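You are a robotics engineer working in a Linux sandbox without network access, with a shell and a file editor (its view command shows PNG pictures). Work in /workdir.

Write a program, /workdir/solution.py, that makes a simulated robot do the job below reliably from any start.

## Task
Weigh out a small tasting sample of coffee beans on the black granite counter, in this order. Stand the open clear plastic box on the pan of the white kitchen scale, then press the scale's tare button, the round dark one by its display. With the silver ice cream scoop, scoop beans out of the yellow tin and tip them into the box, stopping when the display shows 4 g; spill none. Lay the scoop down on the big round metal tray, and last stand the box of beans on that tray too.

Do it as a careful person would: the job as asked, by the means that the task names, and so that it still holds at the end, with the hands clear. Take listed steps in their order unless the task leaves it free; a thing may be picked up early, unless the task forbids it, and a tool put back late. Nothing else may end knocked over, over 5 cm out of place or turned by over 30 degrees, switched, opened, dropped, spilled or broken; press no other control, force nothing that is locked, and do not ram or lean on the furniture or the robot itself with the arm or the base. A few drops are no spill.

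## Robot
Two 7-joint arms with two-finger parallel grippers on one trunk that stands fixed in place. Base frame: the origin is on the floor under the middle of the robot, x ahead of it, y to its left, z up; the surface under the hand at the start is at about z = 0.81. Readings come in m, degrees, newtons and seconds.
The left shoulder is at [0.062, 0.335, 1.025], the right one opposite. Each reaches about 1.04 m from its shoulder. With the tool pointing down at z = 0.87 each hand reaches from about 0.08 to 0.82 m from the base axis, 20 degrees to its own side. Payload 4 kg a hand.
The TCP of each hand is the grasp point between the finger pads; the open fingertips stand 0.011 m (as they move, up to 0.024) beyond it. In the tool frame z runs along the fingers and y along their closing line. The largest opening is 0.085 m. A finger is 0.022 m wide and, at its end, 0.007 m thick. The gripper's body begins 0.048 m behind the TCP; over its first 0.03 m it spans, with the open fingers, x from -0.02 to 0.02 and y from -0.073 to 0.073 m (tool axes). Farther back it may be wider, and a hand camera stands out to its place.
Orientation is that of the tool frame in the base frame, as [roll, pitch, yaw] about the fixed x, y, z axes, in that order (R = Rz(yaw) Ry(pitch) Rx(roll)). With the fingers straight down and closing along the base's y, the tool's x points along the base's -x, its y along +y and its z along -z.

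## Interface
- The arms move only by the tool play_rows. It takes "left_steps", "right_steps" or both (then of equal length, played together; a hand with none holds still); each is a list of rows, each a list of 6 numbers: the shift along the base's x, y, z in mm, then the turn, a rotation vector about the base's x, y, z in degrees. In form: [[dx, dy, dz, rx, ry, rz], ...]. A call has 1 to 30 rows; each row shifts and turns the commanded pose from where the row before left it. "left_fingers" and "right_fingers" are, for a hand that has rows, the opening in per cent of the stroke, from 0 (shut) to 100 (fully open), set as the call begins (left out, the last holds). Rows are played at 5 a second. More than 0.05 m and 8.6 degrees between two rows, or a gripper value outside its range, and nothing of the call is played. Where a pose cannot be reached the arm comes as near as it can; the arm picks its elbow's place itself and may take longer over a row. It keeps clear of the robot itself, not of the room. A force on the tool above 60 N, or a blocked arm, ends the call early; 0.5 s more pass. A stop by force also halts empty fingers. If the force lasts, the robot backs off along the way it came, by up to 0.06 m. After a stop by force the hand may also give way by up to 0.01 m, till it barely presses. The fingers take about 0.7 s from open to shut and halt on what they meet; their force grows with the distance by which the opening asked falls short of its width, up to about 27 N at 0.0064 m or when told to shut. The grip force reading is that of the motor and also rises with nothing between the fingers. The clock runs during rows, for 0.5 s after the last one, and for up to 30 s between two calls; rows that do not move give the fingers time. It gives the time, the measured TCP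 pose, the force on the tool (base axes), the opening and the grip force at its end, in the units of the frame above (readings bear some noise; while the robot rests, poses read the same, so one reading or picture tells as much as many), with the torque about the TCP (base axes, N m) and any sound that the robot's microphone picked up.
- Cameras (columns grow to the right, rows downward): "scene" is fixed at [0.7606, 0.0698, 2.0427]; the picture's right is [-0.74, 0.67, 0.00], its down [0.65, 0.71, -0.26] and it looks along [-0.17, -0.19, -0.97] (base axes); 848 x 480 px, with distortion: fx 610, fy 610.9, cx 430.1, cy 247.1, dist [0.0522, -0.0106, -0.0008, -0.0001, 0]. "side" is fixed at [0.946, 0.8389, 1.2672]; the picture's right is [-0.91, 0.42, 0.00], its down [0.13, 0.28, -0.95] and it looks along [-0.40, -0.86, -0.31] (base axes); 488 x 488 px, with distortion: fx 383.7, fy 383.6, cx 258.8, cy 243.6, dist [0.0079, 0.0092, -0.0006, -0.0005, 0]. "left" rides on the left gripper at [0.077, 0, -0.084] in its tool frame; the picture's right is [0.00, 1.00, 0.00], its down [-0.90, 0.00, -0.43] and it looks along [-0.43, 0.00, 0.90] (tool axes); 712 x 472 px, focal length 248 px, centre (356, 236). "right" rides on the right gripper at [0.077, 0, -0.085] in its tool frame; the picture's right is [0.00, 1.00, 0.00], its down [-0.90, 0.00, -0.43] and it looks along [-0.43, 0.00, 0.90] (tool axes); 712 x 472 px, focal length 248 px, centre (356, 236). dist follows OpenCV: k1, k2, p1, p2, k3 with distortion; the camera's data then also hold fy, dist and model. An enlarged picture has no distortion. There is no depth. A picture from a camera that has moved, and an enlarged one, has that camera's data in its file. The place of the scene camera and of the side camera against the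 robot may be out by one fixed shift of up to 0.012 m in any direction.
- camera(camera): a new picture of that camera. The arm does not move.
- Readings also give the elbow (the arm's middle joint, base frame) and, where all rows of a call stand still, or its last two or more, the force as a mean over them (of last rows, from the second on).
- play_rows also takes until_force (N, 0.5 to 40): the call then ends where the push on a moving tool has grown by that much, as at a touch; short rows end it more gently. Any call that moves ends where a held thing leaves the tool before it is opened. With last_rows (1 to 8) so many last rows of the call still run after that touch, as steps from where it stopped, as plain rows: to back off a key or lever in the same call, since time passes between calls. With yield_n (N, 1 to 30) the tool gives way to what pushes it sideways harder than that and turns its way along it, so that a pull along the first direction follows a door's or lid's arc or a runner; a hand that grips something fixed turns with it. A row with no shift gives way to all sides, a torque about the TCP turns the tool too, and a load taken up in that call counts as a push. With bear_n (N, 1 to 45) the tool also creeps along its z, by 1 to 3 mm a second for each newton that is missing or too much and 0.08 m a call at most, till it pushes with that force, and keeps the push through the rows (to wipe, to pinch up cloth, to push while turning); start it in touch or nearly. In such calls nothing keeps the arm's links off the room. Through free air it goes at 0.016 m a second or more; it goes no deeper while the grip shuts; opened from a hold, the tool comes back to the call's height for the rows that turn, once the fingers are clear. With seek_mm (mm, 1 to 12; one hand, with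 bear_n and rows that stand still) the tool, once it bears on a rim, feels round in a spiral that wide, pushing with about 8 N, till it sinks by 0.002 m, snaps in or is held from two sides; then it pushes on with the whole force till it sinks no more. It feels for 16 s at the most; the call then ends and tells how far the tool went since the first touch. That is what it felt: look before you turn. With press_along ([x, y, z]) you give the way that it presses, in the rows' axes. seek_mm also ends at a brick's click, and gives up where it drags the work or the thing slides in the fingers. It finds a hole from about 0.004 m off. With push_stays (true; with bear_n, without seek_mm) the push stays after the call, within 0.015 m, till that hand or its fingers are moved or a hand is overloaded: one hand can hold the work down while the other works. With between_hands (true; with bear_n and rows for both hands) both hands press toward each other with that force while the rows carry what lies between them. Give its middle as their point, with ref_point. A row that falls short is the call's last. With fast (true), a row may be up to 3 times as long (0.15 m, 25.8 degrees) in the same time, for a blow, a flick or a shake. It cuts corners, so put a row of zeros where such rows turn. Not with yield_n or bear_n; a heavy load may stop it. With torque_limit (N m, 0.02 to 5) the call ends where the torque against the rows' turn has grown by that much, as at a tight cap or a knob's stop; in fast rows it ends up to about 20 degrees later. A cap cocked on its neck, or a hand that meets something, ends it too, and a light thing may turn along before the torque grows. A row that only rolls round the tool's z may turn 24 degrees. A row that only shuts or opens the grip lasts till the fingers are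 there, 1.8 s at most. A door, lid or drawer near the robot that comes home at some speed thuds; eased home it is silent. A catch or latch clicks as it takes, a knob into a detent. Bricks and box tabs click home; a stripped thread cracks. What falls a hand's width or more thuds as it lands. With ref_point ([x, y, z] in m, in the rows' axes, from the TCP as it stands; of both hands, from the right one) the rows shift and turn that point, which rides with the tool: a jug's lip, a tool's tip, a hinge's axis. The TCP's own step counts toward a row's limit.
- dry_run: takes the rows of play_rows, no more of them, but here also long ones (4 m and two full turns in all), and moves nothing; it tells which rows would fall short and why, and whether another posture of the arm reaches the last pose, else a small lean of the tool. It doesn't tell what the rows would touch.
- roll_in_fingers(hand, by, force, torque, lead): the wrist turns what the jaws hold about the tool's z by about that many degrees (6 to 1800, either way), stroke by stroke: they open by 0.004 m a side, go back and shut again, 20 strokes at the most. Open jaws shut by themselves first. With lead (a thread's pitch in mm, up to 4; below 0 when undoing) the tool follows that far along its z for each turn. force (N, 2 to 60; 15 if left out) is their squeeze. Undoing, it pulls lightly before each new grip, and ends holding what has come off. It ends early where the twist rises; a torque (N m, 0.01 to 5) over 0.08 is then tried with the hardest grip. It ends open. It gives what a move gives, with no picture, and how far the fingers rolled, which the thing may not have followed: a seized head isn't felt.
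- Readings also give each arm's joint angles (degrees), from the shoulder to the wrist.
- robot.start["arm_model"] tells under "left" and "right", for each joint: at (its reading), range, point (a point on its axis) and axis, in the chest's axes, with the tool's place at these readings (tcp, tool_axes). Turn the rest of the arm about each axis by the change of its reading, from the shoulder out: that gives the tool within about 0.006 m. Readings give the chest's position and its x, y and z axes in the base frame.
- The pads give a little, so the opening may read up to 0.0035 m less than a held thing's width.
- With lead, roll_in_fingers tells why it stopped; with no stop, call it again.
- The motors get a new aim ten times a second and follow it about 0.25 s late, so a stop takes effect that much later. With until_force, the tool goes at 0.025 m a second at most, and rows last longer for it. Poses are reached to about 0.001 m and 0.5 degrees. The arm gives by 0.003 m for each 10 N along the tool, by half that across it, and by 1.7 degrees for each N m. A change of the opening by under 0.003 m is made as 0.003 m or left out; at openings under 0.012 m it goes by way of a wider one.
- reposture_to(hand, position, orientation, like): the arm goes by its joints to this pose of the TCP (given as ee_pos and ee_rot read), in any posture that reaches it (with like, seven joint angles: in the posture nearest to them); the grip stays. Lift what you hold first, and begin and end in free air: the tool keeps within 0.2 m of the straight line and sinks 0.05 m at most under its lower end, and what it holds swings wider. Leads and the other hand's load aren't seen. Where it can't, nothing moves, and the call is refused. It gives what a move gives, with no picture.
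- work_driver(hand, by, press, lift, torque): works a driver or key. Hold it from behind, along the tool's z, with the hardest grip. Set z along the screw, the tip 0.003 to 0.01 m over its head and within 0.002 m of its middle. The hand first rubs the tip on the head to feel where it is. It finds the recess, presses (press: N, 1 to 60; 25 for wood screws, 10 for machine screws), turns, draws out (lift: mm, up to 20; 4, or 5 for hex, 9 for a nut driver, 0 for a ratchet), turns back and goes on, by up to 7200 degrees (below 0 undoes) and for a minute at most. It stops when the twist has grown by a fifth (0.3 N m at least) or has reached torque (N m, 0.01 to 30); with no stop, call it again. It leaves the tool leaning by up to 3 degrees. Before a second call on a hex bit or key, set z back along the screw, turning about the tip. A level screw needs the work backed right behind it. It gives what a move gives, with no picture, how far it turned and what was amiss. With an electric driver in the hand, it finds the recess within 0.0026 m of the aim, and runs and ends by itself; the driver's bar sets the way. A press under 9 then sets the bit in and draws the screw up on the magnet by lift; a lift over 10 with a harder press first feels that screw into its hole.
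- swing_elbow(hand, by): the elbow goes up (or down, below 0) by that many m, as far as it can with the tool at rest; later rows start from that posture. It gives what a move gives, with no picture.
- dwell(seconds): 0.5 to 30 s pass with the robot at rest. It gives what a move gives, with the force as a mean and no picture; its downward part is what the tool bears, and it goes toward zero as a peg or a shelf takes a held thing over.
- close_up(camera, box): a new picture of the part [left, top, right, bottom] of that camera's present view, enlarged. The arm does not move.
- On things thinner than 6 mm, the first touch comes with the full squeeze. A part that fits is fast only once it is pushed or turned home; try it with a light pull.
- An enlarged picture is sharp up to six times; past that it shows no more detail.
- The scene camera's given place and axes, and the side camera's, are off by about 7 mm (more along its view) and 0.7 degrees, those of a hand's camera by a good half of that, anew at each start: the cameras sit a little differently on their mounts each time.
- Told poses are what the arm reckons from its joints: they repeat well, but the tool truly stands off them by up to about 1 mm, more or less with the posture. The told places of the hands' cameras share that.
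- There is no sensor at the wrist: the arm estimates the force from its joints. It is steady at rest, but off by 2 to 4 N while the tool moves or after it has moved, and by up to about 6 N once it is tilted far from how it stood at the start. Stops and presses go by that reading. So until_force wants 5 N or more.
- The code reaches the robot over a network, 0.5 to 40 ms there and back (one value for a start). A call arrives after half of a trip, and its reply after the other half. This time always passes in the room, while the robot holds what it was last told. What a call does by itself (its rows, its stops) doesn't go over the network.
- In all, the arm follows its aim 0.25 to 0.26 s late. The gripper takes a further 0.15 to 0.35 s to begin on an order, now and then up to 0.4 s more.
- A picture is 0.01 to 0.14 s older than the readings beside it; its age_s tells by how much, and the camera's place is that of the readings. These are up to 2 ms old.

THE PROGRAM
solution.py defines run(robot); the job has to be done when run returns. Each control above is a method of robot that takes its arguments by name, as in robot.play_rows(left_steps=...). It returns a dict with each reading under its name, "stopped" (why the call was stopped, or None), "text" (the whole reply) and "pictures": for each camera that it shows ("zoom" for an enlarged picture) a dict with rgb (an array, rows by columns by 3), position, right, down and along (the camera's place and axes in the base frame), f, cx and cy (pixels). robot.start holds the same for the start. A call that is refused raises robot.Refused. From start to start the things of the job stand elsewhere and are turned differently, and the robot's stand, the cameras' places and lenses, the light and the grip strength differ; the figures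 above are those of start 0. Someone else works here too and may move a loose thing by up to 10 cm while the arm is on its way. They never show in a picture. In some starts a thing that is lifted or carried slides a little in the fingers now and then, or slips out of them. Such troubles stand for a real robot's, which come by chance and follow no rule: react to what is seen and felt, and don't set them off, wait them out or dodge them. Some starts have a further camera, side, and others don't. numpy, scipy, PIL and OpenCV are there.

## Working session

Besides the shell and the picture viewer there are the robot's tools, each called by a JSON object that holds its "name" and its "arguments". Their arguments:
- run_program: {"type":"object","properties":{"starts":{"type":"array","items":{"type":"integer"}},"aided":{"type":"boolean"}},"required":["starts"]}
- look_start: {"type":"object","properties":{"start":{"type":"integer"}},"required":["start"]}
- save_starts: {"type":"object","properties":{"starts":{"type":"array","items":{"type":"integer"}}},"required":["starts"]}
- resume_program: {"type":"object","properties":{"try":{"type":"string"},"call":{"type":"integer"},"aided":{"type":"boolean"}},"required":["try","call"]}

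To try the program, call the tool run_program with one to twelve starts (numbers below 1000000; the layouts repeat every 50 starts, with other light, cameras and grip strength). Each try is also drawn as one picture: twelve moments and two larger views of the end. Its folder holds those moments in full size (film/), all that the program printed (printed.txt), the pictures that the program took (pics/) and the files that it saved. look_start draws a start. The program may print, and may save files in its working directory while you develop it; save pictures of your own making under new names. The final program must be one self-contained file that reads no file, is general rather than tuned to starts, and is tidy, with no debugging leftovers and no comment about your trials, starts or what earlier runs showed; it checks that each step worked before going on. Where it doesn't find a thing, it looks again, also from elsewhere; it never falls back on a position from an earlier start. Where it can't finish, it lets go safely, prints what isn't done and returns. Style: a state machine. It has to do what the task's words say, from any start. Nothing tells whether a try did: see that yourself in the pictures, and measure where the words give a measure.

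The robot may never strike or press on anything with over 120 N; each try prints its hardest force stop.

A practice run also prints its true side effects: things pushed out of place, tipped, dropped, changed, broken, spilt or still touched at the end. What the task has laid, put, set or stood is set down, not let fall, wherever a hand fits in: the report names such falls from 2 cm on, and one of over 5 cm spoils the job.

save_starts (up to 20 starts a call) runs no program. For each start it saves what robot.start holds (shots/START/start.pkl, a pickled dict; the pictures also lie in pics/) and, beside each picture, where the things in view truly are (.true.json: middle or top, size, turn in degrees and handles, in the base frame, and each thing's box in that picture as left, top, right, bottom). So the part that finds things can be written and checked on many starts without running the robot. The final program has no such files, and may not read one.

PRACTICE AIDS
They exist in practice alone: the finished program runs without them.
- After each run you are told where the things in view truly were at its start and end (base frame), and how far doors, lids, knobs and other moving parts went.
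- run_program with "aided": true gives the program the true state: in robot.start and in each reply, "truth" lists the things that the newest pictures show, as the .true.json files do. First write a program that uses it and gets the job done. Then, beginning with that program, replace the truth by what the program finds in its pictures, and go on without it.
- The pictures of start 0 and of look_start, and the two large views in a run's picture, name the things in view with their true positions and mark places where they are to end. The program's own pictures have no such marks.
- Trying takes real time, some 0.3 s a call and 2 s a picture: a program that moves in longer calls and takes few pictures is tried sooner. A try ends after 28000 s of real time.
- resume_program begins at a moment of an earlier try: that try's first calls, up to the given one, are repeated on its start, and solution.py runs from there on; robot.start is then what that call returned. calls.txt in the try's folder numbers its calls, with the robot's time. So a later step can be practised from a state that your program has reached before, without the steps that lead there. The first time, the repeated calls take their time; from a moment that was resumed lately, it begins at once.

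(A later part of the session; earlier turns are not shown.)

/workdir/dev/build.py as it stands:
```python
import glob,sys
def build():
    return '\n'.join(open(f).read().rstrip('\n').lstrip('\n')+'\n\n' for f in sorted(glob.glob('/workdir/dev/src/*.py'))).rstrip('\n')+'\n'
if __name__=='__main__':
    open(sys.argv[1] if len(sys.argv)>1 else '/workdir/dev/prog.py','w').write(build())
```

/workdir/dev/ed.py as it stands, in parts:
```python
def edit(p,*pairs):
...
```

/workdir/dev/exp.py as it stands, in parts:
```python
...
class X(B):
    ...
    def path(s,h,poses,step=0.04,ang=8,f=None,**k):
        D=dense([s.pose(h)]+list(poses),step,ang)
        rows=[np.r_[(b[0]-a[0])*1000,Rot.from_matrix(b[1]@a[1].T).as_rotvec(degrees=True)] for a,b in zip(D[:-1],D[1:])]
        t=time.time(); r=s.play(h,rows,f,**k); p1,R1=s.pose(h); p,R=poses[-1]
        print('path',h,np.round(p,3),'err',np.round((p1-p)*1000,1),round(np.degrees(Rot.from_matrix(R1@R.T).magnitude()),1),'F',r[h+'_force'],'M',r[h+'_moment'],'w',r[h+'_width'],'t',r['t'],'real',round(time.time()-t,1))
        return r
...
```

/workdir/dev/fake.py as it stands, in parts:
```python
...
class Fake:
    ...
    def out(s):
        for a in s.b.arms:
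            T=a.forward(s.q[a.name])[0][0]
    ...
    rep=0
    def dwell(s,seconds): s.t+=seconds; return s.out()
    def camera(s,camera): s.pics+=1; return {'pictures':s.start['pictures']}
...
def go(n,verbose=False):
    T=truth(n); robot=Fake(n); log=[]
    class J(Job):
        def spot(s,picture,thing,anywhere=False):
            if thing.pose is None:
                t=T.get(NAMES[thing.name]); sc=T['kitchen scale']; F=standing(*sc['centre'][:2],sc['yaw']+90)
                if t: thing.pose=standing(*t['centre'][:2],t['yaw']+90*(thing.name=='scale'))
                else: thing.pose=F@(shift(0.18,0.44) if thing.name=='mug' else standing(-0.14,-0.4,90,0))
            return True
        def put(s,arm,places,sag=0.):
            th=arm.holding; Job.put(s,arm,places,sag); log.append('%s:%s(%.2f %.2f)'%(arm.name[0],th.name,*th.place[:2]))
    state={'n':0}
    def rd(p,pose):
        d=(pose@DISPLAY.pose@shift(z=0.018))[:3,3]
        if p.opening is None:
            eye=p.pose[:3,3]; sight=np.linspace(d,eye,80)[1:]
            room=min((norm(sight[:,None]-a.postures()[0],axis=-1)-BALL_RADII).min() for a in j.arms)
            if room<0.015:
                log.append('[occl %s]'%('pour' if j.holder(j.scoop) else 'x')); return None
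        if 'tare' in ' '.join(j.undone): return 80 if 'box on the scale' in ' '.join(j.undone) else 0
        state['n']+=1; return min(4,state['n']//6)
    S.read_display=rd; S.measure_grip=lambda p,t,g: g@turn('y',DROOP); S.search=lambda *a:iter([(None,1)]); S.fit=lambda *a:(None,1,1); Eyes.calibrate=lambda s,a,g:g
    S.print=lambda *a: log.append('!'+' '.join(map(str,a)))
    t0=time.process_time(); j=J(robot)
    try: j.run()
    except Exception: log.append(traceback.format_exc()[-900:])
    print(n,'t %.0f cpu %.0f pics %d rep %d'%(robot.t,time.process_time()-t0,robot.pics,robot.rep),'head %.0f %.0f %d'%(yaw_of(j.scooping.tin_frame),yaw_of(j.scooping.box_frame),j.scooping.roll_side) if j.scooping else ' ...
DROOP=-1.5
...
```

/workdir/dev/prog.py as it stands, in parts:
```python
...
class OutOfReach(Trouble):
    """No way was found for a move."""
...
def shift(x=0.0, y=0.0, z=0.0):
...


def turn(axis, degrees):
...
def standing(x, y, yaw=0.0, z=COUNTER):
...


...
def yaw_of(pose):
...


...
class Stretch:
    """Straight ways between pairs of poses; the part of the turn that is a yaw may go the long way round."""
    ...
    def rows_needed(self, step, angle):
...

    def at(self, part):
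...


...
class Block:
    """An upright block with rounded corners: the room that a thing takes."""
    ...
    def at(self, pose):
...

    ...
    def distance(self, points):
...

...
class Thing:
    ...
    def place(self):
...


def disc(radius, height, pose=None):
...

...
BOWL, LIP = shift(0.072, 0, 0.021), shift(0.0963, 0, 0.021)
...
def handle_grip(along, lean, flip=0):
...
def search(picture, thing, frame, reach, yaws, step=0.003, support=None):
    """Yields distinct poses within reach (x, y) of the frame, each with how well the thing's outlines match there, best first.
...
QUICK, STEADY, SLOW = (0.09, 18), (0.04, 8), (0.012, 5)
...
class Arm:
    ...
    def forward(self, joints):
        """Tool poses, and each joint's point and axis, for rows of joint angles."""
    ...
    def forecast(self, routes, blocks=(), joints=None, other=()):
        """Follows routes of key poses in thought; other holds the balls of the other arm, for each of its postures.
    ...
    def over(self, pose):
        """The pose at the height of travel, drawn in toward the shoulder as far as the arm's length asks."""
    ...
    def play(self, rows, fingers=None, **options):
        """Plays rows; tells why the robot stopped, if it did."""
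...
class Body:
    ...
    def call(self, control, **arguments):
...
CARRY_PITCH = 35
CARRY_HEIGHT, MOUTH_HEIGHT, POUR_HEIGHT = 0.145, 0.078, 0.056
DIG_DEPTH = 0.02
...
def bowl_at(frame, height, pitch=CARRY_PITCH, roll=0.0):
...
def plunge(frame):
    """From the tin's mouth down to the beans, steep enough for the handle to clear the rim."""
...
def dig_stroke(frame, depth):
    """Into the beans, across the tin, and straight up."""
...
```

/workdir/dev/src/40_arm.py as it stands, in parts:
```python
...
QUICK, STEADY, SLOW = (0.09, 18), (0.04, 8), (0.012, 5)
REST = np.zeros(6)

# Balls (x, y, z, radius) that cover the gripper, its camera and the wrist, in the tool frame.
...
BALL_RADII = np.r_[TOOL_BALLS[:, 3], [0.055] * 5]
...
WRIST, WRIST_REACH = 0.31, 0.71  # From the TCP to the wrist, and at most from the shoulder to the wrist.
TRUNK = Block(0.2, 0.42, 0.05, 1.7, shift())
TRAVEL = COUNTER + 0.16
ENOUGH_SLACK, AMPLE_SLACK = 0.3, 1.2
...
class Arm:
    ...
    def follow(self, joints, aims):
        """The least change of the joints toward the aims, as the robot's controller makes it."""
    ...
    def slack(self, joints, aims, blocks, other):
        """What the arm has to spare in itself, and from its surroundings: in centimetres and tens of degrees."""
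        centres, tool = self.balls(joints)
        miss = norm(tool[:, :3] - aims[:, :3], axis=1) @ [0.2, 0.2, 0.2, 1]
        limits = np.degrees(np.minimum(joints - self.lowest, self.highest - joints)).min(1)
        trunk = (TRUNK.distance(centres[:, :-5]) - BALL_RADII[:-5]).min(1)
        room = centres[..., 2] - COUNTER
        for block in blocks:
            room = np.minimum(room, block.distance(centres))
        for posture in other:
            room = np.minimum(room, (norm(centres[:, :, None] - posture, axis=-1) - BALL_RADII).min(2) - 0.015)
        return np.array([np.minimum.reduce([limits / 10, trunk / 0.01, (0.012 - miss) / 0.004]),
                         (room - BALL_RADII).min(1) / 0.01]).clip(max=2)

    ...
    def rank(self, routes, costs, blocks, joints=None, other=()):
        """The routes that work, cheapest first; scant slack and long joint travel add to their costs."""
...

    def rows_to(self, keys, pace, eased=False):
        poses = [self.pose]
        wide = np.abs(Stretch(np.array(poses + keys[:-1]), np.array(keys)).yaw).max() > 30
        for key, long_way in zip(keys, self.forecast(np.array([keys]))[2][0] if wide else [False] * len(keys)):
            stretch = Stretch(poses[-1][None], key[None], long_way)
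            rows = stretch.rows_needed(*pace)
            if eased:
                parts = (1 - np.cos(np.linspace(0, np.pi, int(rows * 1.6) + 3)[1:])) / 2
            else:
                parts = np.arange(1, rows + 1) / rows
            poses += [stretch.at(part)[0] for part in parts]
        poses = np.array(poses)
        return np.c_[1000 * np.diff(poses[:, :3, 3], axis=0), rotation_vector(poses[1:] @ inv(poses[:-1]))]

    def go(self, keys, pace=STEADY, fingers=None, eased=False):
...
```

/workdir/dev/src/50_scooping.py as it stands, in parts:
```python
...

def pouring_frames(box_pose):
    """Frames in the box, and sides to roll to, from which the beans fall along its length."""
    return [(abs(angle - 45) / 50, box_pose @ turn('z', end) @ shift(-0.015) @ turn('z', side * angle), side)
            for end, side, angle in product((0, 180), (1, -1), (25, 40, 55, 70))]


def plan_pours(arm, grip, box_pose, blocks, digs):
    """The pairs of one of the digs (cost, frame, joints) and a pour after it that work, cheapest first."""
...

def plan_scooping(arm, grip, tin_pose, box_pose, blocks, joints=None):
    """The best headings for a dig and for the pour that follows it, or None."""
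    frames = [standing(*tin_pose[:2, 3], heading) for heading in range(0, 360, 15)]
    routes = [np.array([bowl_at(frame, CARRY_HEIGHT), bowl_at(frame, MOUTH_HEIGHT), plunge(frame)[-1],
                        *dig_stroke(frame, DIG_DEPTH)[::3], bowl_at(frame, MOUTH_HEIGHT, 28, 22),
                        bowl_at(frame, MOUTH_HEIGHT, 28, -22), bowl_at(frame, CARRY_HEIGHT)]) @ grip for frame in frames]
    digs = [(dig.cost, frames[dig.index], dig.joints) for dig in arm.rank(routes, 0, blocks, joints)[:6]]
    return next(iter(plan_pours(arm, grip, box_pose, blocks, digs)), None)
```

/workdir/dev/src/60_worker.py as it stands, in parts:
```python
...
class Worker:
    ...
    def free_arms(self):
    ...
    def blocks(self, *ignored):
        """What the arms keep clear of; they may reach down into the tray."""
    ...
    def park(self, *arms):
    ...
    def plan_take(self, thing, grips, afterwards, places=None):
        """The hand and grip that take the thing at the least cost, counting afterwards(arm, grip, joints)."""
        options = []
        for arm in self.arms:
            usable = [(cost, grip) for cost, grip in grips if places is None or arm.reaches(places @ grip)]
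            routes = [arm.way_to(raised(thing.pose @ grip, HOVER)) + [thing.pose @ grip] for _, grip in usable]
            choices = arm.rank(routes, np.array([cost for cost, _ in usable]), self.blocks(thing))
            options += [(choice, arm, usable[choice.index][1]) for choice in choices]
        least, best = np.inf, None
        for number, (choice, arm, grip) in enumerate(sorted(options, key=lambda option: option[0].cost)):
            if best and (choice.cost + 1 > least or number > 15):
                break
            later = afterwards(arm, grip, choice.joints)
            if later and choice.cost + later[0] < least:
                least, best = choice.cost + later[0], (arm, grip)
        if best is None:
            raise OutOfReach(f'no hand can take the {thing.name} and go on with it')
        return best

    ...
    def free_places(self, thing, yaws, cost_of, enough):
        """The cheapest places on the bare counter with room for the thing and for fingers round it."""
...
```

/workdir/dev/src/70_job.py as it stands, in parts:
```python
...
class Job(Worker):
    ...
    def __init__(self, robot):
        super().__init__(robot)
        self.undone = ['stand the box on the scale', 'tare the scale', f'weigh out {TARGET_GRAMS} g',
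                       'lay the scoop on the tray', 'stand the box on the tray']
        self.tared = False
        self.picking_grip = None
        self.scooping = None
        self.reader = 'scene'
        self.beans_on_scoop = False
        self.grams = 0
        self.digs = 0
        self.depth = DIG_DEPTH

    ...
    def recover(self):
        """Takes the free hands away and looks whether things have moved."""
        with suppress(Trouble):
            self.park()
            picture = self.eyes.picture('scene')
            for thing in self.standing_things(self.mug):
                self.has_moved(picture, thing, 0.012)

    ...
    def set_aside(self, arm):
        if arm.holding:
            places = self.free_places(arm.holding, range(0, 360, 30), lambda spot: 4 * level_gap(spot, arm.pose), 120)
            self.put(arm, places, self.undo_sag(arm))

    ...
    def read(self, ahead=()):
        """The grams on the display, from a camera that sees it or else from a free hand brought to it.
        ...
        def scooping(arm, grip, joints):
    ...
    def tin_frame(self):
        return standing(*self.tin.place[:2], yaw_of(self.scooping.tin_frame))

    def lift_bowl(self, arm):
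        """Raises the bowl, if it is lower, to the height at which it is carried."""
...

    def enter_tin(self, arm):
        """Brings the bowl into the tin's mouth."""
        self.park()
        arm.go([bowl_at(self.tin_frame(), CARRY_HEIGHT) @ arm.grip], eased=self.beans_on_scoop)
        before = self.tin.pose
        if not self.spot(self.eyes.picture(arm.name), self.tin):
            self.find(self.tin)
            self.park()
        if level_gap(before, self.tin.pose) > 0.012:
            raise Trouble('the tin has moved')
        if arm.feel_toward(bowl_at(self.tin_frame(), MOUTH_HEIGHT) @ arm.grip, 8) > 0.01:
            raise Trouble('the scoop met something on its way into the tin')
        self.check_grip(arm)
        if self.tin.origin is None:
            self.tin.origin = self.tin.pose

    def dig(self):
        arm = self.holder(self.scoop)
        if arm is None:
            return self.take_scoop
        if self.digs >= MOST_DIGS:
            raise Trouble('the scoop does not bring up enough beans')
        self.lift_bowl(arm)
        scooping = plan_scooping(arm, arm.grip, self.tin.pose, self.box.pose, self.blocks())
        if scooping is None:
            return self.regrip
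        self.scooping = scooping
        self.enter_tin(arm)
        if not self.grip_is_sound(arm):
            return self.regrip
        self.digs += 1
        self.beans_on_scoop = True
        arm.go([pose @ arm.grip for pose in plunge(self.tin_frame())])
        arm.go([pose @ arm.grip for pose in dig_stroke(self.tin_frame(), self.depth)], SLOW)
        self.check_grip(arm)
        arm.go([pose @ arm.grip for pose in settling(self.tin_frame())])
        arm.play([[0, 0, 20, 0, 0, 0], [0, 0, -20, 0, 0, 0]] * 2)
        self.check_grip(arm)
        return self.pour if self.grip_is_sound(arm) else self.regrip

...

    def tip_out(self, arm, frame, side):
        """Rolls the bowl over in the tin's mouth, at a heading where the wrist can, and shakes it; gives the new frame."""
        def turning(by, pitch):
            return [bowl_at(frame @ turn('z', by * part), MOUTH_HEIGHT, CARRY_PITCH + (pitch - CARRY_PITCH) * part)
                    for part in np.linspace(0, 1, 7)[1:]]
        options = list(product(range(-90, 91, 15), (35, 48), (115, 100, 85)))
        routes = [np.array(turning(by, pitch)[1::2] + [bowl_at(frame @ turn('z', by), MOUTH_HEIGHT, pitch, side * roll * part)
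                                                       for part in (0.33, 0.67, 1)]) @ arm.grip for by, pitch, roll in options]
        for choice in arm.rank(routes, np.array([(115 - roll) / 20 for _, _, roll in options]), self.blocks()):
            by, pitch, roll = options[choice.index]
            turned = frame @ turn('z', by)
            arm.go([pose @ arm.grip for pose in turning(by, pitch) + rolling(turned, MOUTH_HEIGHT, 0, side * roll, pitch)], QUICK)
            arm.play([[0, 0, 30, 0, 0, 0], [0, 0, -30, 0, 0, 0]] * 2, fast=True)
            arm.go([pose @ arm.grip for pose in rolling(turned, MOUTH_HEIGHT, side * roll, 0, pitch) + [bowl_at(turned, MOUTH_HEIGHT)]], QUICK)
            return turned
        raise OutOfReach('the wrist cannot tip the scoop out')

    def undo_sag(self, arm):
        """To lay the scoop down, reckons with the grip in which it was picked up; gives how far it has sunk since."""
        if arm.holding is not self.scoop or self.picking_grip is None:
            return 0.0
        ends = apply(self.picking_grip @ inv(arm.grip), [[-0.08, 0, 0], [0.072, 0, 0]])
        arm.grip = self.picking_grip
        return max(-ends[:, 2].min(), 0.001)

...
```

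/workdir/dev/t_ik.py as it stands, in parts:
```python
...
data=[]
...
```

View /tmp/m.png

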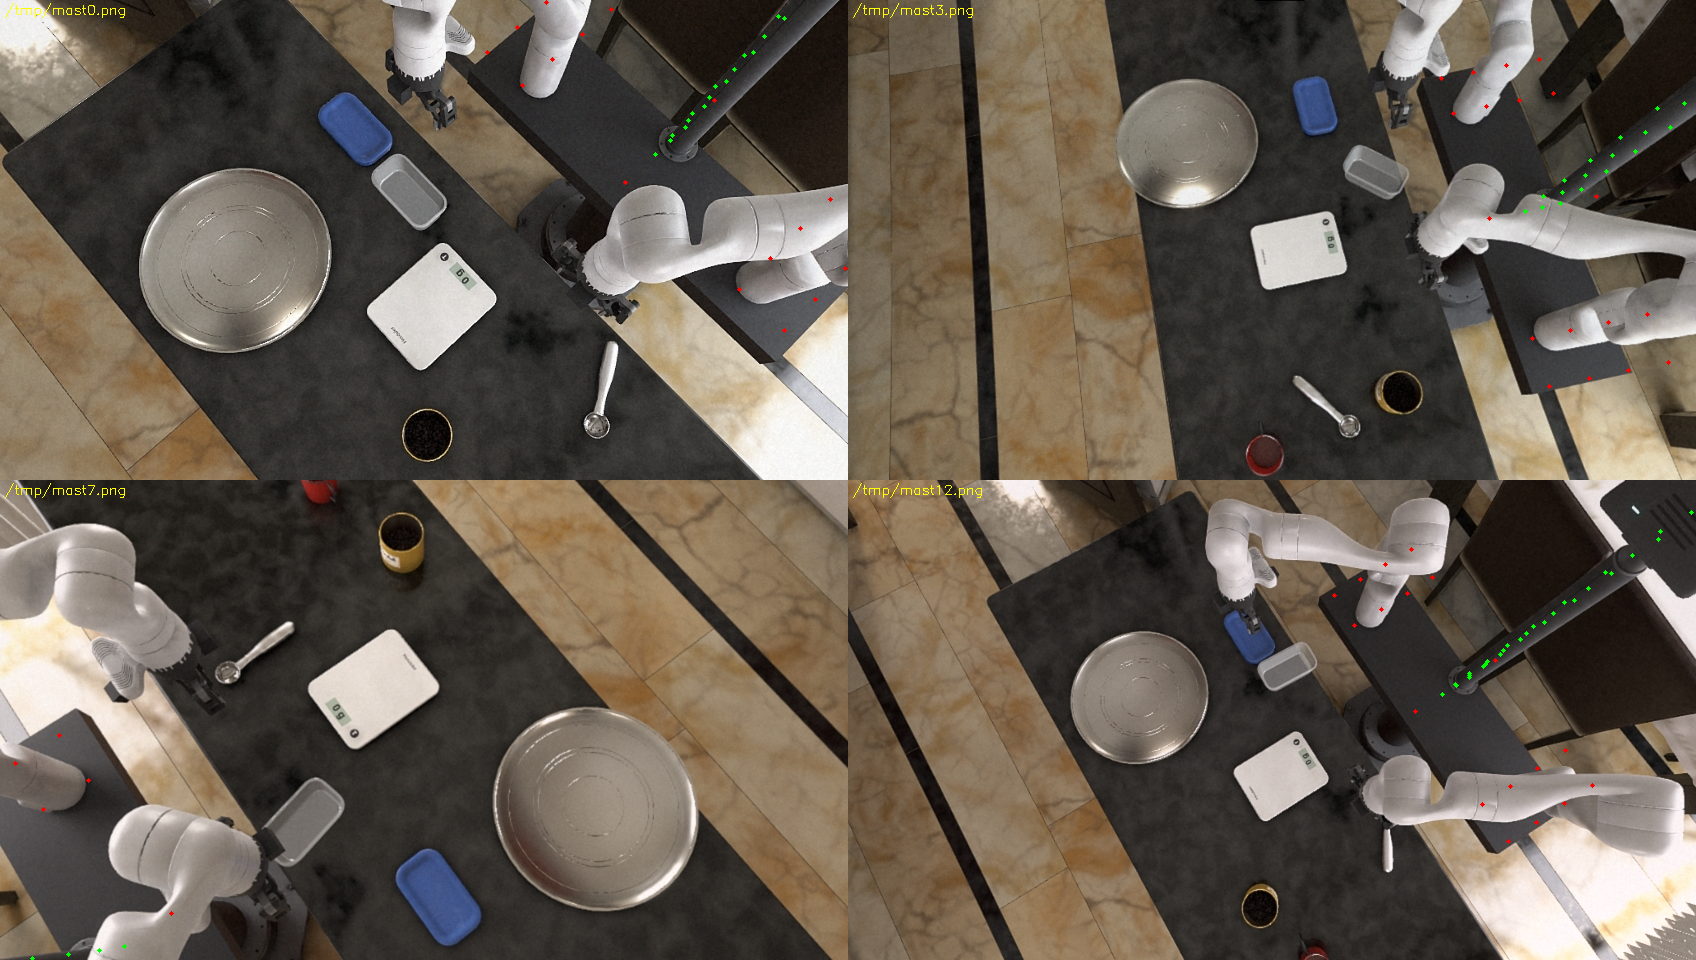

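```bash
cd /workdir/dev && cat > /tmp/tip.py <<'E'
import sys; sys.path.insert(0,'/workdir/dev')
from t_ik import *
arm=data[0][0]
q=np.radians([[-54,29,-54,104,-1,66,107]]); T=arm.forward(q)[0][0]; grip=handle_grip(-0.057,60)
b=T@inv(grip)@BOWL; frame=standing(*b[:2,3],yaw_of(b)); print(b[:3,3],yaw_of(b))
def turning(by,pitch): return [bowl_at(frame @ turn('z', by * part), MOUTH_HEIGHT, CARRY_PITCH + (pitch - CARRY_PITCH) * part) for part in np.linspace(0, 1, 7)[1:]]
for side in (1,-1):
  for by in range(-90,91,30):
    pitch,roll=35,100
    route=np.array(turning(by, pitch)[1::2] + [bowl_at(frame @ turn('z', by), MOUTH_HEIGHT, pitch, side * roll * part) for part in (0.33, 0.67, 1)]) @ grip
    s,post,_=arm.forecast(route[None],[],q); e=post[0,-1:]
    print(side,by,s,np.degrees(e).round(),arm.forward(e)[1][0,[3,5]].ravel())
E
python /tmp/tip.py
```

```text
[0.38 0.21 0.89] -104.83550192735068
1 -90 [-135.74] [[  -5.   93. -124.   25.   47.  117.  175.]] [0.48 0.38 1.   0.78 0.3  1.06]
1 -60 [-29.63] [[ -33.   98. -119.   63.   40.  114.  175.]] [0.4  0.57 0.97 0.67 0.45 1.09]
1 -30 [-18.73] [[ -62.   93. -104.   91.   31.   81.  175.]] [0.24 0.71 1.01 0.51 0.56 1.09]
1 0 [-9.74] [[-90.  81. -94. 121.  26.  46. 175.]] [0.05 0.75 1.09 0.32 0.58 1.09]
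1 30 [-196.4] [[-99.  21. -42. 145. -82.  52. 175.]] [0.03 0.47 1.42 0.15 0.52 1.13]
1 60 [-159.62] [[  9. -58.  25. 145. -69.  14. 175.]] [-0.29  0.39  1.25  0.02  0.41  1.25]
1 90 [-28.07] [[ -42. -101.  -44.  145.  -54.   55.  119.]] [-0.25  0.06  0.94  0.01  0.12  1.11]
-1 -90 [-98.75] [[ 30.  76.  -9.  14.  33. 117.  92.]] [ 0.42  0.13  1.12  0.68 -0.05  1.12]
-1 -60 [-139.44] [[ 16.  82. -13.   2.  19. 117.  71.]] [0.46 0.22 1.08 0.76 0.12 1.12]
-1 -30 [-52.] [[ -8.  66. -20.  44.  -4. 117.  38.]] [0.44 0.39 1.2  0.74 0.35 1.1 ]
-1 0 [0.79] [[-28.  54. -21.  75. -16. 109.  30.]] [0.36 0.5  1.27 0.62 0.5  1.09]
-1 30 [2.] [[-52.  44. -28. 103. -25.  86.  27.]] [0.23 0.56 1.33 0.44 0.58 1.09]
-1 60 [0.62] [[-85.  39. -46. 133. -34.  58.  27.]] [0.08 0.59 1.36 0.25 0.56 1.09]
-1 90 [-69.34] [[-113.   23.  -49.  145.  -59.   51.   51.]] [-0.01  0.47  1.41  0.12  0.53  1.13]
```

```bash
cd /workdir/dev && python - <<'E'
from ed import edit
edit('src/40_arm.py',
("TRUNK = Block(0.2, 0.42, 0.05, 1.7, shift())\n", "MAST = disc(0.105, 2.0, shift(-0.055))  # With the room that the controller keeps round it.\n"),
("REST = np.zeros(6)\n", "JOINT_STEP = np.radians(9.5)  # In a row that asks more of a joint, the controller swings the elbow.\nREST = np.zeros(6)\n"),
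("        trunk = (TRUNK.distance(centres[:, :-5]) - BALL_RADII[:-5]).min(1)\n", "        mast = (MAST.distance(centres) - BALL_RADII).min(1)\n"),
("limits / 10, trunk / 0.01,", "limits / 10, mast / 0.01,"),
(("    def rows_to(self, keys, pace, eased=False):", "        poses = np.array(poses)\n"),
'''    def rows_to(self, keys, pace, eased=False):
        """Rows through the key poses, none longer than the pace or the step of a joint allows."""
        poses, joints = [self.pose], self.joints
        for key, long_way in zip(keys, self.forecast(np.array([keys]))[2][0]):
            stretch = Stretch(poses[-1][None], key[None], long_way)
            rows = stretch.rows_needed(*pace)
            parts = (1 - np.cos(np.linspace(0, np.pi, int(rows * 1.6) + 3))) / 2 if eased else np.linspace(0, 1, rows + 1)
            needed = [0]
            for aim in map(stretch.at, parts[1:]):
                before, joints = joints, self.follow(self.follow(joints, aim), aim)
                needed.append(needed[-1] + max(np.abs(joints - before).max() / JOINT_STEP, 1))
            even = np.linspace(0, needed[-1], int(np.ceil(needed[-1])) + 1)[1:]
            poses += [stretch.at(part)[0] for part in np.interp(even, needed, parts)]
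'''))
E
cat ed.py; grep -n "poses = np.array(poses)" -B3 -A3 src/40_arm.py; python build.py
cat > /tmp/tip2.py <<'E'
import sys; sys.path.insert(0,'/workdir/dev')
from t_ik import *
arm=data[0][0]; grip=handle_grip(-0.056,59)
def options(q,frame,side,pitches,rolls):
    def turning(by,pitch): return [bowl_at(frame @ turn('z', by * part), MOUTH_HEIGHT, CARRY_PITCH + (pitch - CARRY_PITCH) * part) for part in np.linspace(0, 1, 7)[1:]]
    opts=list(product(range(-90,91,15),pitches,rolls))
    routes=[np.array(turning(by, pitch)[1::2] + [bowl_at(frame @ turn('z', by), MOUTH_HEIGHT, pitch, side * roll * part) for part in (0.33, 0.67, 1)]) @ grip for by,pitch,roll in opts]
    ch=arm.rank(routes,np.array([(115-r)/20+(p-35)/40 for _,p,r in opts]),[],q)
    return opts[ch[0].index] if ch else None
for xy in [(0.38,0.215),(0.42,0.34),(0.4,0.55),(0.55,0.1),(0.6,0.35),(0.68,0.3),(0.5,0.6)]:
    frames=[standing(*xy,h) for h in range(0,360,30)]
    routes=[np.array([bowl_at(frame, CARRY_HEIGHT), bowl_at(frame, MOUTH_HEIGHT), plunge(frame)[-1],*dig_stroke(frame, DIG_DEPTH)[::3], bowl_at(frame, MOUTH_HEIGHT, 28, 22), bowl_at(frame, MOUTH_HEIGHT, 28, -22), bowl_at(frame, MOUTH_HEIGHT)]) @ grip for frame in frames]
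    for c in arm.rank(routes,0,[],arm.home_joints):
        f=frames[c.index]
        print(xy,round(yaw_of(f)),np.degrees(c.joints[0]).round(),[options(c.joints,f,s,(35,48),(115,100,85)) for s in (1,-1)],[options(c.joints,f,s,(35,48,62,75),(115,100,85,65)) for s in (1,-1)],flush=True)
E
OMP_NUM_THREADS=1 python /tmp/tip2.py
```

```text
def edit(p,*pairs):
    p='/workdir/dev/'+p
    s=open(p).read()
    for a,b in pairs:
        if isinstance(a,tuple):
            i=s.index(a[0]); j=s.index(a[1],i) if a[1] else len(s); s=s[:i]+b+s[j:]
        else:
            assert s.count(a)==1,(p,a,s.count(a)); s=s.replace(a,b)
    open(p,'w').write(s)
201-                needed.append(needed[-1] + max(np.abs(joints - before).max() / JOINT_STEP, 1))
202-            even = np.linspace(0, needed[-1], int(np.ceil(needed[-1])) + 1)[1:]
203-            poses += [stretch.at(part)[0] for part in np.interp(even, needed, parts)]
204:        poses = np.array(poses)
205-        return np.c_[1000 * np.diff(poses[:, :3, 3], axis=0), rotation_vector(poses[1:] @ inv(poses[:-1]))]
206-
207-    def go(self, keys, pace=STEADY, fingers=None, eased=False):
(0.38, 0.215) -120 [-35.  29. -36.  96.  -4.  73. 123.] [None, (30, 35, 115)] [(0, 62, 115), (30, 35, 115)]
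(0.38, 0.215) -150 [-23.  40. -42.  80.   9.  86. 133.] [None, (60, 35, 115)] [(-15, 62, 115), (60, 35, 115)]
(0.38, 0.215) -90 [-46.  15. -32. 114. -18.  61. 114.] [None, (0, 35, 115)] [(90, 62, 115), (0, 35, 115)]
(0.38, 0.215) 180 [-10.  47. -47.  69.  20.  97. 147.] [None, (90, 35, 115)] [(15, 62, 115), (90, 35, 115)]
(0.42, 0.34) -90 [-54.  26. -29.  98. -10.  70. 121.] [None, (30, 35, 115)] [(0, 62, 115), (30, 35, 115)]
(0.42, 0.34) -120 [-44.  38. -35.  80.   3.  84. 131.] [None, (60, 35, 115)] [(-30, 62, 115), (60, 35, 115)]
(0.42, 0.34) -60 [-62.  12. -24. 117. -23.  57. 111.] [None, (0, 35, 115)] [(75, 62, 115), (0, 35, 115)]
(0.42, 0.34) -150 [-32.  47. -41.  67.  15.  96. 145.] [None, (90, 35, 115)] [(0, 62, 115), (90, 35, 115)]
(0.42, 0.34) 60 [ -13.   18.  -62.  118.   42.   69. -131.] [(-30, 35, 115), None] [(-45, 62, 115), (-60, 75, 115)]
(0.4, 0.55) -60 [-75.  30. -21.  90. -12.  73. 121.] [(90, 48, 85), (45, 35, 115)] [(-45, 62, 115), (45, 35, 115)]
(0.4, 0.55) 120 [  -7.   26.   -6.   94.   25.   74. -129.] [(-45, 35, 115), (-90, 48, 85)] [(-45, 35, 115), (30, 62, 115)]
(0.4, 0.55) -30 [-80.  16. -16. 111. -23.  58. 108.] [(90, 48, 115), (15, 35, 115)] [(90, 48, 115), (15, 35, 115)]
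(0.4, 0.55) 90 [ -14.   13.  -18.  114.   33.   59. -113.] [(-15, 35, 115), (-90, 48, 115)] [(-15, 35, 115), (-90, 48, 115)]
(0.4, 0.55) 150 [  -8.   37.    6.   74.   13.   87. -140.] [(-75, 35, 115), None] [(-75, 35, 115), (0, 62, 115)]
(0.4, 0.55) -90 [-66.  42. -27.  69.   0.  89. 133.] [None, (60, 35, 115)] [(-15, 62, 115), (60, 35, 115)]
(0.55, 0.1) -90 [-24.  36. -39.  86.  -2.  61.  82.] [(90, 35, 115), (15, 35, 115)] [(90, 35, 115), (15, 35, 115)]
(0.55, 0.1) -60 [-27.  22. -42. 108.  -5.  40.  53.] [(-30, 35, 115), (0, 35, 115)] [(-30, 35, 115), (0, 35, 115)]
(0.55, 0.1) 30 [  21.   33.  -45.   94.   50.   71. -112.] [(-30, 35, 115), (-75, 35, 115)] [(-30, 35, 115), (-75, 35, 115)]
(0.55, 0.1) 0 [  3.  20. -49. 113.  47.  47. -79.] [(0, 35, 115), (-45, 35, 115)] [(0, 35, 115), (-45, 35, 115)]
(0.55, 0.1) -30 [-15.  13. -43. 118.  15.  29.  -7.] [(30, 35, 115), (-15, 35, 115)] [(30, 35, 115), (-15, 35, 115)]
(0.55, 0.1) -120 [-13.  51. -40.  57.   7.  86. 103.] [(45, 48, 115), (45, 35, 115)] [(45, 48, 115), (45, 35, 115)]
(0.55, 0.1) 60 [  31.   45.  -36.   67.   45.   90. -128.] [(-60, 35, 115), (-90, 48, 115)] [(-60, 35, 115), (-90, 48, 115)]
(0.6, 0.35) -90 [-39.  48. -33.  60.   1.  83. 104.] [(45, 48, 115), (30, 35, 115)] [(90, 62, 115), (30, 35, 115)]
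(0.6, 0.35) -60 [-47.  32. -32.  89.  -9.  59.  85.] [(75, 35, 115), (0, 35, 115)] [(75, 35, 115), (0, 35, 115)]
(0.6, 0.35) 60 [   9.   28.  -20.   93.   37.   65. -105.] [(-15, 35, 115), (-75, 35, 115)] [(-15, 35, 115), (-75, 35, 115)]
(0.6, 0.35) 90 [  15.   42.  -12.   65.   30.   85. -121.] [(-45, 35, 115), (-90, 48, 100)] [(-45, 35, 115), (-90, 62, 115)]
(0.6, 0.35) 30 [ -5.  16. -25. 112.  37.  43. -74.] [(0, 35, 115), (-45, 35, 115)] [(0, 35, 115), (-45, 35, 115)]
(0.6, 0.35) 0 [-27.  11. -27. 119.   9.  28.  -5.] [(15, 35, 115), (-15, 35, 115)] [(15, 35, 115), (-15, 35, 115)]
(0.6, 0.35) -30 [-48.  19. -34. 110. -11.  38.  55.] [(45, 35, 115), (0, 35, 115)] [(45, 35, 115), (0, 35, 115)]
(0.68, 0.3) -30 [-35.  27. -34.  98.   1.  39.  36.] [(45, 35, 115), (0, 35, 115)] [(45, 35, 115), (0, 35, 115)]
(0.68, 0.3) -60 [-37.  40. -33.  77.  -3.  61.  73.] [(0, 35, 115), (0, 35, 115)] [(0, 35, 115), (0, 35, 115)]
(0.68, 0.3) 60 [ 17.  39. -14.  72.  35.  72. -99.] [(-15, 35, 115), (-75, 35, 115)] [(-15, 35, 115), (-75, 35, 115)]
(0.68, 0.3) 30 [  5.  26. -21.  96.  37.  50. -74.] [(0, 35, 115), (-45, 35, 115)] [(0, 35, 115), (-45, 35, 115)]
(0.68, 0.3) 0 [-14.  20. -24. 106.  20.  33. -22.] [(0, 35, 115), (-30, 35, 115)] [(0, 35, 115), (-30, 35, 115)]
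(0.5, 0.6) -60 [-68.  43. -25.  67.  -6.  80. 109.] [(90, 48, 100), (45, 35, 115)] [(90, 62, 115), (45, 35, 115)]
(0.5, 0.6) -30 [-73.  28. -22.  94. -16.  58.  92.] [(90, 35, 115), (15, 35, 115)] [(90, 35, 115), (15, 35, 115)]
(0.5, 0.6) 120 [  -5.   39.    5.   71.   19.   80. -116.] [(-45, 35, 115), (-90, 48, 115)] [(-45, 35, 115), (-90, 62, 115)]
(0.5, 0.6) 90 [  -7.   24.   -2.   97.   29.   60. -100.] [(-15, 35, 115), (-75, 35, 115)] [(-15, 35, 115), (-75, 35, 115)]
(0.5, 0.6) 60 [-19.  12.  -8. 116.  31.  40. -70.] [(0, 35, 115), (-45, 35, 115)] [(0, 35, 115), (-45, 35, 115)]
(0.5, 0.6) 30 [-49.   6. -17. 123.   2.  27.   0.] [(30, 35, 115), (-15, 35, 115)] [(30, 35, 115), (-15, 35, 115)]
```

```bash
cd /workdir && python - <<'E'
import re,glob,numpy as np
for d in sorted(glob.glob('runs/01[2-7]_*')):
    last={}; out=[]
    for l in open(d+'/printed.txt'):
        m=re.search(r'\[(\d+) (\d+)s\]\s+spot (\w+) (\w+) \(([-\d.]+) ([-\d.]+) ([-\d]+)\)',l)
        if 'STATE' in l: st=l.split()[3]
        if m:
            p=np.array([float(m[5]),float(m[6])])
            if m[3] in last and np.linalg.norm(p-last[m[3]])>0.02 and st in('survey','box_to_scale','tare','take_scoop','fetch_tin','dig','pour'): out.append(f'{m[3]}@{st}{m[2]}s:{np.linalg.norm(p-last[m[3]]):.2f}')
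            last[m[3]]=p
    print(d,out)
E
```

```text
runs/012_start113 []
runs/012_start13 []
runs/012_start163 []
runs/012_start63 []
runs/013_start213 []
runs/013_start263 []
runs/013_start313 []
runs/013_start363 []
runs/014_start1 []
runs/014_start12 ['lid@survey54s:0.02', 'tin@dig126s:0.23']
runs/014_start3 []
runs/014_start8 ['scoop@take_scoop114s:0.20']
runs/015_start16 ['scoop@take_scoop131s:0.23', 'box@pour173s:0.27']
runs/015_start19 ['tin@dig116s:0.12']
runs/015_start22 ['scoop@take_scoop130s:0.16', 'tin@dig142s:0.31']
runs/015_start3 ['scoop@take_scoop116s:0.13', 'box@pour146s:0.31']
runs/016_start313 ['tray@survey60s:0.02', 'scoop@survey60s:0.02', 'box@pour132s:0.22']
runs/016_start363 ['lid@survey55s:0.02', 'box@pour128s:0.22']
runs/016_start57 ['scoop@take_scoop133s:0.13', 'tin@dig141s:0.31', 'box@pour161s:0.33']
runs/016_start75 ['scoop@take_scoop101s:0.11', 'box@pour130s:0.27']
runs/017_start0 ['lid@survey59s:0.02']
runs/017_start1 ['scoop@take_scoop153s:0.19', 'tin@dig161s:0.27', 'box@pour181s:0.22']
runs/017_start2 ['tray@survey46s:0.03', 'box@survey46s:0.03', 'tin@survey46s:0.02', 'scoop@survey46s:0.03', 'lid@survey46s:0.03', 'scale@box_to_scale60s:0.03', 'box@pour123s:0.28']
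runs/017_start4 ['scoop@take_scoop120s:0.12', 'box@pour147s:0.29']
runs/017_start5 ['box@pour119s:0.23']
runs/017_start6 ['tin@survey56s:0.02', 'scoop@take_scoop113s:0.08', 'box@pour142s:0.23']
runs/017_start7 ['scoop@survey51s:0.02', 'box@box_to_scale56s:0.08', 'scoop@take_scoop127s:0.13', 'tin@dig135s:0.31', 'box@pour154s:0.31']
runs/017_start8 ['scoop@take_scoop116s:0.20', 'box@pour146s:0.22']
```

```bash
cd /workdir && grep -v "mount" runs/017_start7/printed.txt | cut -c1-150 | sed -n '18,48p'
```

```text
[17 42s]   scale [-1.1  0. ] rms [0.24, 0.4, 0.29, 0.28, 0.33, 0.29, 0.75]
[18 51s]   reposture right [-61.5  17.6  -1.9  80.8   0.5  81.4  29.5] [-62.   17.8  -2.7  80.6   0.8  81.6  29.3]
[19 51s]   spot tray fixed (0.877 -0.341 -0) err [0.2 3.2] yaw 0.0
[19 51s]   spot box fixed (0.415 -0.044 12) err [0.  0.6] yaw 0.4
[19 51s]   spot tin fixed (0.901 0.315 0) err [-3.4  1.8] yaw 0.0
[19 51s]   spot scoop fixed (0.529 0.306 -175) err [-1.7  1. ] yaw 0.3
[19 51s]   spot lid fixed (0.537 -0.299 90) err [1.2 1. ] yaw 0.3
[19 51s] STATE box_to_scale cpu 9.3
[20 56s]   go left [406  -3 913] off 0.8 mm 0.1 w 34.0 q [  9  37 -52  96  32  56  98]
[21 56s]   spot box hand (0.468 -0.107 11) err [-4.5  3.5] yaw -0.8
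[22 58s]   go left [460 -66 913] off 0.8 mm 0.3 w 34.0 q [ 17  46 -49  79  34  64 101]
[23 58s]   spot box hand (0.473 -0.112 12) err [-0.2 -0.7] yaw -0.1
[24 59s]   go left [464 -71 903] off 0.6 mm 0.2 w 34.0 q [ 18  47 -48  78  34  63 100]
[25 61s]   feel left short 0.1 [0.9, 0.2, -0.5]
[26 62s]   fingers left 0 w 6.9
[27 63s]   go left [464 -70 897] off 0.8 mm 0.0 w 6.9 q [ 18  48 -48  79  34  62 100]
[28 68s]   go left [661 100 897] off 1.1 mm 0.3 w 6.9 q [ 11  51 -25  60  24  68  54]
[29 68s]   spot scale hand (0.675 0.100 0) err [-0.5 -0.4] yaw 0.2
[30 70s]   feel left short 4.5 [0.0, 0.6, 5.2]
[31 72s]   fingers left 40 w 34.0
[32 73s]   go left [662 100 930] off 3.9 mm 0.4 w 34.0 q [ 11  49 -27  58  25  71  55]
[33 73s]   display scene 80
[33 73s] STATE tare cpu 11.2
[34 75s]   go left [589  45 905] off 0.5 mm 0.0 w 0.0 q [ 14  50 -33  62  26  74  76]
[35 75s]   spot scale hand (0.676 0.098 -0) err [ 0.2 -2. ] yaw -0.2
[36 76s]   go left [590  43 863] off 1.1 mm 0.0 w 0.0 q [ 14  53 -32  65  27  69  75]
[37 79s]   stopped stopped in row 9 (left hand): the force on the tool changed by as much as was asked; the c
[38 80s]   go left [590  43 905] off 0.9 mm 0.0 w 0.0 q [ 14  50 -33  62  26  74  76]
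[39 80s]   display scene None
[40 82s]   go left [ 634  115 1004] off 0.9 mm 0.1 w 0.0 q [ 13  47 -30  47  29  90  85]
[41 82s]   spot scale hand (0.675 0.099 -0) err [-0.6 -1.1] yaw -0.0
```

```bash
cd /workdir/dev && python - <<'E'
from ed import edit
edit('src/50_scooping.py',
("def pouring_frames(box_pose):",
'''def overturning(frame, by, pitch, roll):
    """In the tin's mouth, first turns the scoop by so much and to that pitch, then rolls its bowl over."""
    parts = np.linspace(0, 1, 7)
    return ([bowl_at(frame @ turn('z', by * part), MOUTH_HEIGHT, CARRY_PITCH + (pitch - CARRY_PITCH) * part) for part in parts]
            + [bowl_at(frame @ turn('z', by), MOUTH_HEIGHT, pitch, roll * part) for part in parts[1:]])


def pouring_frames(box_pose):'''),
(("def plan_scooping(", None),
'''def plan_digs(arm, grip, tin_pose, blocks, joints=None):
    """The digs (cost, frame, joints at the end) that work, cheapest first."""
    frames = [standing(*tin_pose[:2, 3], heading) for heading in range(0, 360, 15)]
    routes = [np.array([bowl_at(frame, CARRY_HEIGHT), bowl_at(frame, MOUTH_HEIGHT), plunge(frame)[-1],
                        *dig_stroke(frame, DIG_DEPTH)[::3], bowl_at(frame, MOUTH_HEIGHT, 28, 22),
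                        bowl_at(frame, MOUTH_HEIGHT, 28, -22), bowl_at(frame, CARRY_HEIGHT)]) @ grip for frame in frames]
    return [(dig.cost, frames[dig.index], dig.joints) for dig in arm.rank(routes, 0, blocks, joints)]


def plan_scooping(arm, grip, tin_pose, box_pose, blocks, joints=None):
    """The best headings for a dig and for the pour that follows it, or None."""
    digs = plan_digs(arm, grip, tin_pose, blocks, joints)[:6]
    return next(iter(plan_pours(arm, grip, box_pose, blocks, digs)), None)
'''))
edit('src/60_worker.py',
("        options = []\n        for arm in self.arms:\n", "        options = []\n        for arm in self.free_arms():\n"))
edit('src/70_job.py',
("        self.scooping = None\n", "        self.heading = None\n"),
('''        """Takes the free hands away and looks whether things have moved."""
        with suppress(Trouble):
            self.park()
''','''        """Takes the free hands away, raises the elbow of the others, and looks whether things have moved."""
        with suppress(Trouble):
            self.park()
            for arm in self.arms:
                if arm.holding:
                    self.body.call('swing_elbow', hand=arm.name, by=0.3)
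'''),
("        if arm.holding:\n            places = self.free_places(arm.holding,", "        if arm.holding is self.scoop:\n            self.lift_bowl(arm)\n        if arm.holding:\n            places = self.free_places(arm.holding,"),
("standing(*self.tin.place[:2], yaw_of(self.scooping.tin_frame))", "standing(*self.tin.place[:2], self.heading)"),
('''    def enter_tin(self, arm):
        """Brings the bowl into the tin's mouth."""
        self.park()
''','''    def enter_tin(self, arm, frame):
        """Brings the bowl into the tin's mouth, heading as the frame does."""
        self.heading = yaw_of(frame)
        self.park()
'''),
("        self.scooping = scooping\n        self.enter_tin(arm)\n", "        self.enter_tin(arm, scooping.tin_frame)\n"),
('''            self.enter_tin(arm)
            frame = self.tin_frame()
            for side in (1, -1):
                frame = self.tip_out(arm, frame, side)
''','''            digs = plan_digs(arm, arm.grip, self.tin.pose, self.blocks())
            self.enter_tin(arm, digs[0][1] if digs else self.tin_frame())
            for side in (1, -1):
                self.tip_out(arm, side)
'''),
(("    def tip_out(self", "    def undo_sag"),
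'''    def tip_out(self, arm, side):
        """Rolls the bowl over in the tin's mouth, in a way that the wrist allows, shakes it and comes back."""
        options = list(product(range(-90, 91, 15), (35, 48, 62, 75), (115, 100, 85)))
        routes = np.array([overturning(self.tin_frame(), by, pitch, side * roll) for by, pitch, roll in options]) @ arm.grip
        costs = np.array([(115 - roll) / 20 + (pitch - CARRY_PITCH) / 80 for _, pitch, roll in options])
        choices = arm.rank(routes[:, 2::2], costs, self.blocks())
        if not choices:
            raise OutOfReach('the wrist cannot tip the scoop out')
        route = list(routes[choices[0].index])
        arm.go(route[1:], QUICK)
        arm.play([[0, 0, 30, 0, 0, 0], [0, 0, -30, 0, 0, 0]] * 2, fast=True)
        arm.go(route[-2::-1], QUICK)

'''))
s=open('fake.py').read()
s=s.replace("'head %.0f %.0f %d'%(yaw_of(j.scooping.tin_frame),yaw_of(j.scooping.box_frame),j.scooping.roll_side) if j.scooping else ''","'head %s'%(j.heading and round(j.heading))")
s=s.replace("    def dwell(s","    def swing_elbow(s,hand,by): return s.out()\n    def dwell(s")
open('fake.py','w').write(s)
E
python build.py; cd /workdir; (OMP_NUM_THREADS=1 python dev/fake.py $(seq 0 2 29) > /tmp/f0.txt &  OMP_NUM_THREADS=1 python dev/fake.py $(seq 1 2 29) > /tmp/f1.txt; wait); sort -n /tmp/f0.txt /tmp/f1.txt | cut -c1-330
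```

```text
0 t 300 cpu 15 pics 73 rep 2 head -105 r:box(0.65 -0.10) [occl x] l:tin(0.58 0.11) l:scoop(0.47 0.39) [occl pour] l:scoop(0.77 -0.42) l:tin(0.79 0.08) r:box(0.88 -0.42) !Done.
1 t 291 cpu 11 pics 69 rep 2 head 30 r:box(0.65 0.14) [occl x] l:tin(0.61 0.39) l:scoop(0.51 0.56) l:scoop(0.74 -0.22) l:tin(0.81 0.20) r:box(0.81 -0.18) !Done.
2 t 254 cpu 9 pics 70 rep 1 head -75 l:box(0.60 0.11) [occl x] [occl pour] l:scoop(0.75 -0.42) r:box(0.82 -0.37) !Done.
3 t 281 cpu 10 pics 69 rep 1 head -90 r:box(0.68 -0.00) l:scoop(0.65 0.25) [occl pour] l:scoop(0.78 -0.38) r:box(0.88 -0.29) !Done.
4 t 257 cpu 11 pics 71 rep 2 head 30 r:box(0.60 0.20) [occl x] l:scoop(0.58 0.56) [occl pour] l:scoop(0.81 -0.21) r:box(0.78 -0.29) !Done.
5 t 249 cpu 9 pics 70 rep 1 head -45 r:box(0.60 0.11) [occl x] [occl pour] l:scoop(0.76 -0.27) r:box(0.83 -0.20) !Done.
6 t 233 cpu 15 pics 70 rep 3 head -135 r:box(0.60 -0.07) [occl x] l:scoop(0.68 0.21) !lay_scoop: the left hand cannot put the scoop down there l:scoop(0.47 0.35) !Not done: lay the scoop on the tray; stand the box on the tray
7 t 290 cpu 12 pics 69 rep 2 head -60 l:box(0.70 0.10) [occl x] l:tin(0.61 0.42) l:scoop(0.51 0.21) l:scoop(0.78 -0.36) l:tin(0.90 0.31) r:box(0.88 -0.27) !Done.
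8 t 287 cpu 13 pics 72 rep 1 head 60 r:box(0.60 -0.15) [occl x] l:scoop(0.51 0.21) [occl pour] l:scoop(0.54 -0.52) r:scoop(0.69 -0.51) r:box(0.78 -0.53) !Done.
9 t 246 cpu 9 pics 70 rep 1 head -45 l:box(0.60 0.13) [occl x] [occl pour] l:scoop(0.67 -0.22) r:box(0.77 -0.24) !Done.
10 t 292 cpu 10 pics 72 rep 0 head 60 l:box(0.60 0.07) [occl x] [occl pour] l:scoop(0.58 0.42) l:scoop(0.89 -0.21) r:box(0.82 -0.32) !Done.
11 t 278 cpu 12 pics 72 rep 0 head -90 r:box(0.71 -0.00) [occl x] l:tin(0.61 0.18) [occl pour] l:scoop(0.81 -0.36) l:tin(0.87 0.15) r:box(0.93 -0.30) !Done.
12 t 281 cpu 11 pics 72 rep 2 head -45 r:box(0.60 -0.04) [occl x] l:tin(0.58 0.14) [occl pour] l:scoop(0.70 -0.46) l:tin(0.79 0.21) r:box(0.79 -0.45) !Done.
13 t 294 cpu 10 pics 71 rep 1 head -45 r:box(0.65 0.09) [occl pour] !empty_scoop: the left hand ended 0.000 m and 6 degrees from its aim (None) l:scoop(0.78 -0.32) r:box(0.92 -0.29) !Done.
14 t 274 cpu 11 pics 70 rep 0 head -105 r:box(0.60 0.00) [occl x] l:scoop(0.58 0.56) l:scoop(0.54 -0.42) r:scoop(0.71 -0.52) r:box(0.81 -0.53) !Done.
15 t 288 cpu 13 pics 74 rep 0 head 45 r:box(0.56 -0.00) [occl x] l:scoop(0.54 0.42) [occl pour] l:scoop(0.54 -0.52) r:scoop(0.72 -0.53) r:box(0.80 -0.48) !Done.
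16 t 284 cpu 13 pics 72 rep 3 head -135 r:box(0.65 -0.14) [occl x] l:scoop(0.65 0.46) [occl pour] l:scoop(0.58 -0.38) r:scoop(0.76 -0.56) r:box(0.87 -0.47) !Done.
17 t 245 cpu 9 pics 68 rep 3 head -120 r:box(0.60 -0.04) [occl x] [occl pour] l:scoop(0.70 -0.49) r:box(0.79 -0.46) !Done.
18 t 257 cpu 11 pics 69 rep 1 head 30 l:box(0.60 0.21) [occl x] l:scoop(0.47 0.60) [occl pour] l:scoop(0.74 -0.22) r:box(0.74 -0.31) !Done.
19 t 270 cpu 11 pics 68 rep 2 head 90 l:box(0.74 -0.10) [occl x] r:tin(0.61 -0.24) r:scoop(0.50 0.41) r:tin(0.72 -0.28) l:box(0.58 0.46) !Done.
20 t 292 cpu 13 pics 71 rep 3 head 30 r:box(0.60 -0.12) l:tin(0.65 0.11) [occl pour] l:scoop(0.65 -0.35) r:scoop(0.76 -0.53) l:tin(0.73 0.05) r:box(0.82 -0.60) !Done.
21 t 290 cpu 11 pics 72 rep 2 head -90 r:box(0.74 -0.00) [occl x] l:tin(0.61 0.21) [occl pour] l:scoop(0.80 -0.39) l:tin(0.88 0.24) r:box(0.94 -0.37) !Done.
22 t 373 cpu 16 pics 79 rep 1 head 45 r:box(0.60 -0.14) r:tin(0.61 -0.31) l:scoop(0.51 0.21) [occl pour] r:scoop(0.79 -0.24) [occl pour] r:scoop(0.70 -0.50) r:tin(0.76 -0.06) r:box(0.78 -0.55) !Done.
23 t 269 cpu 10 pics 71 rep 2 head 75 l:box(0.60 0.18) [occl x] l:scoop(0.75 0.28) [occl pour] l:scoop(0.76 -0.13) r:box(0.81 -0.26) !Done.
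24 t 251 cpu 9 pics 70 rep 2 head -45 r:box(0.60 0.15) [occl x] [occl pour] l:scoop(0.75 -0.38) r:box(0.89 -0.36) !Done.
25 t 315 cpu 12 pics 75 rep 0 head -105 r:box(0.79 -0.05) [occl x] l:scoop(0.47 0.32) l:scoop(0.54 -0.17) r:scoop(0.83 -0.40) r:box(0.95 -0.31) !Done.
26 t 284 cpu 12 pics 71 rep 3 head 30 l:box(0.60 0.18) [occl x] l:tin(0.61 0.39) l:scoop(0.51 0.63) [occl pour] l:scoop(0.71 -0.28) l:tin(0.77 0.47) r:box(0.79 -0.24) !Done.
27 t 245 cpu 9 pics 68 rep 1 head -105 r:box(0.72 -0.00) [occl x] [occl pour] l:scoop(0.76 -0.35) r:box(0.84 -0.27) !Done.
28 t 294 cpu 14 pics 71 rep 2 head -105 r:box(0.60 -0.14) l:tin(0.54 0.04) l:scoop(0.65 0.18) [occl pour] l:scoop(0.67 -0.49) l:tin(0.72 0.11) r:box(0.76 -0.47) !Done.
29 t 288 cpu 13 pics 69 rep 1 head 15 r:box(0.60 -0.20) [occl x] r:tin(0.54 -0.03) l:scoop(0.40 -0.21) r:scoop(0.77 -0.54) r:tin(0.75 -0.03) r:box(0.80 -0.69) !Done.
```

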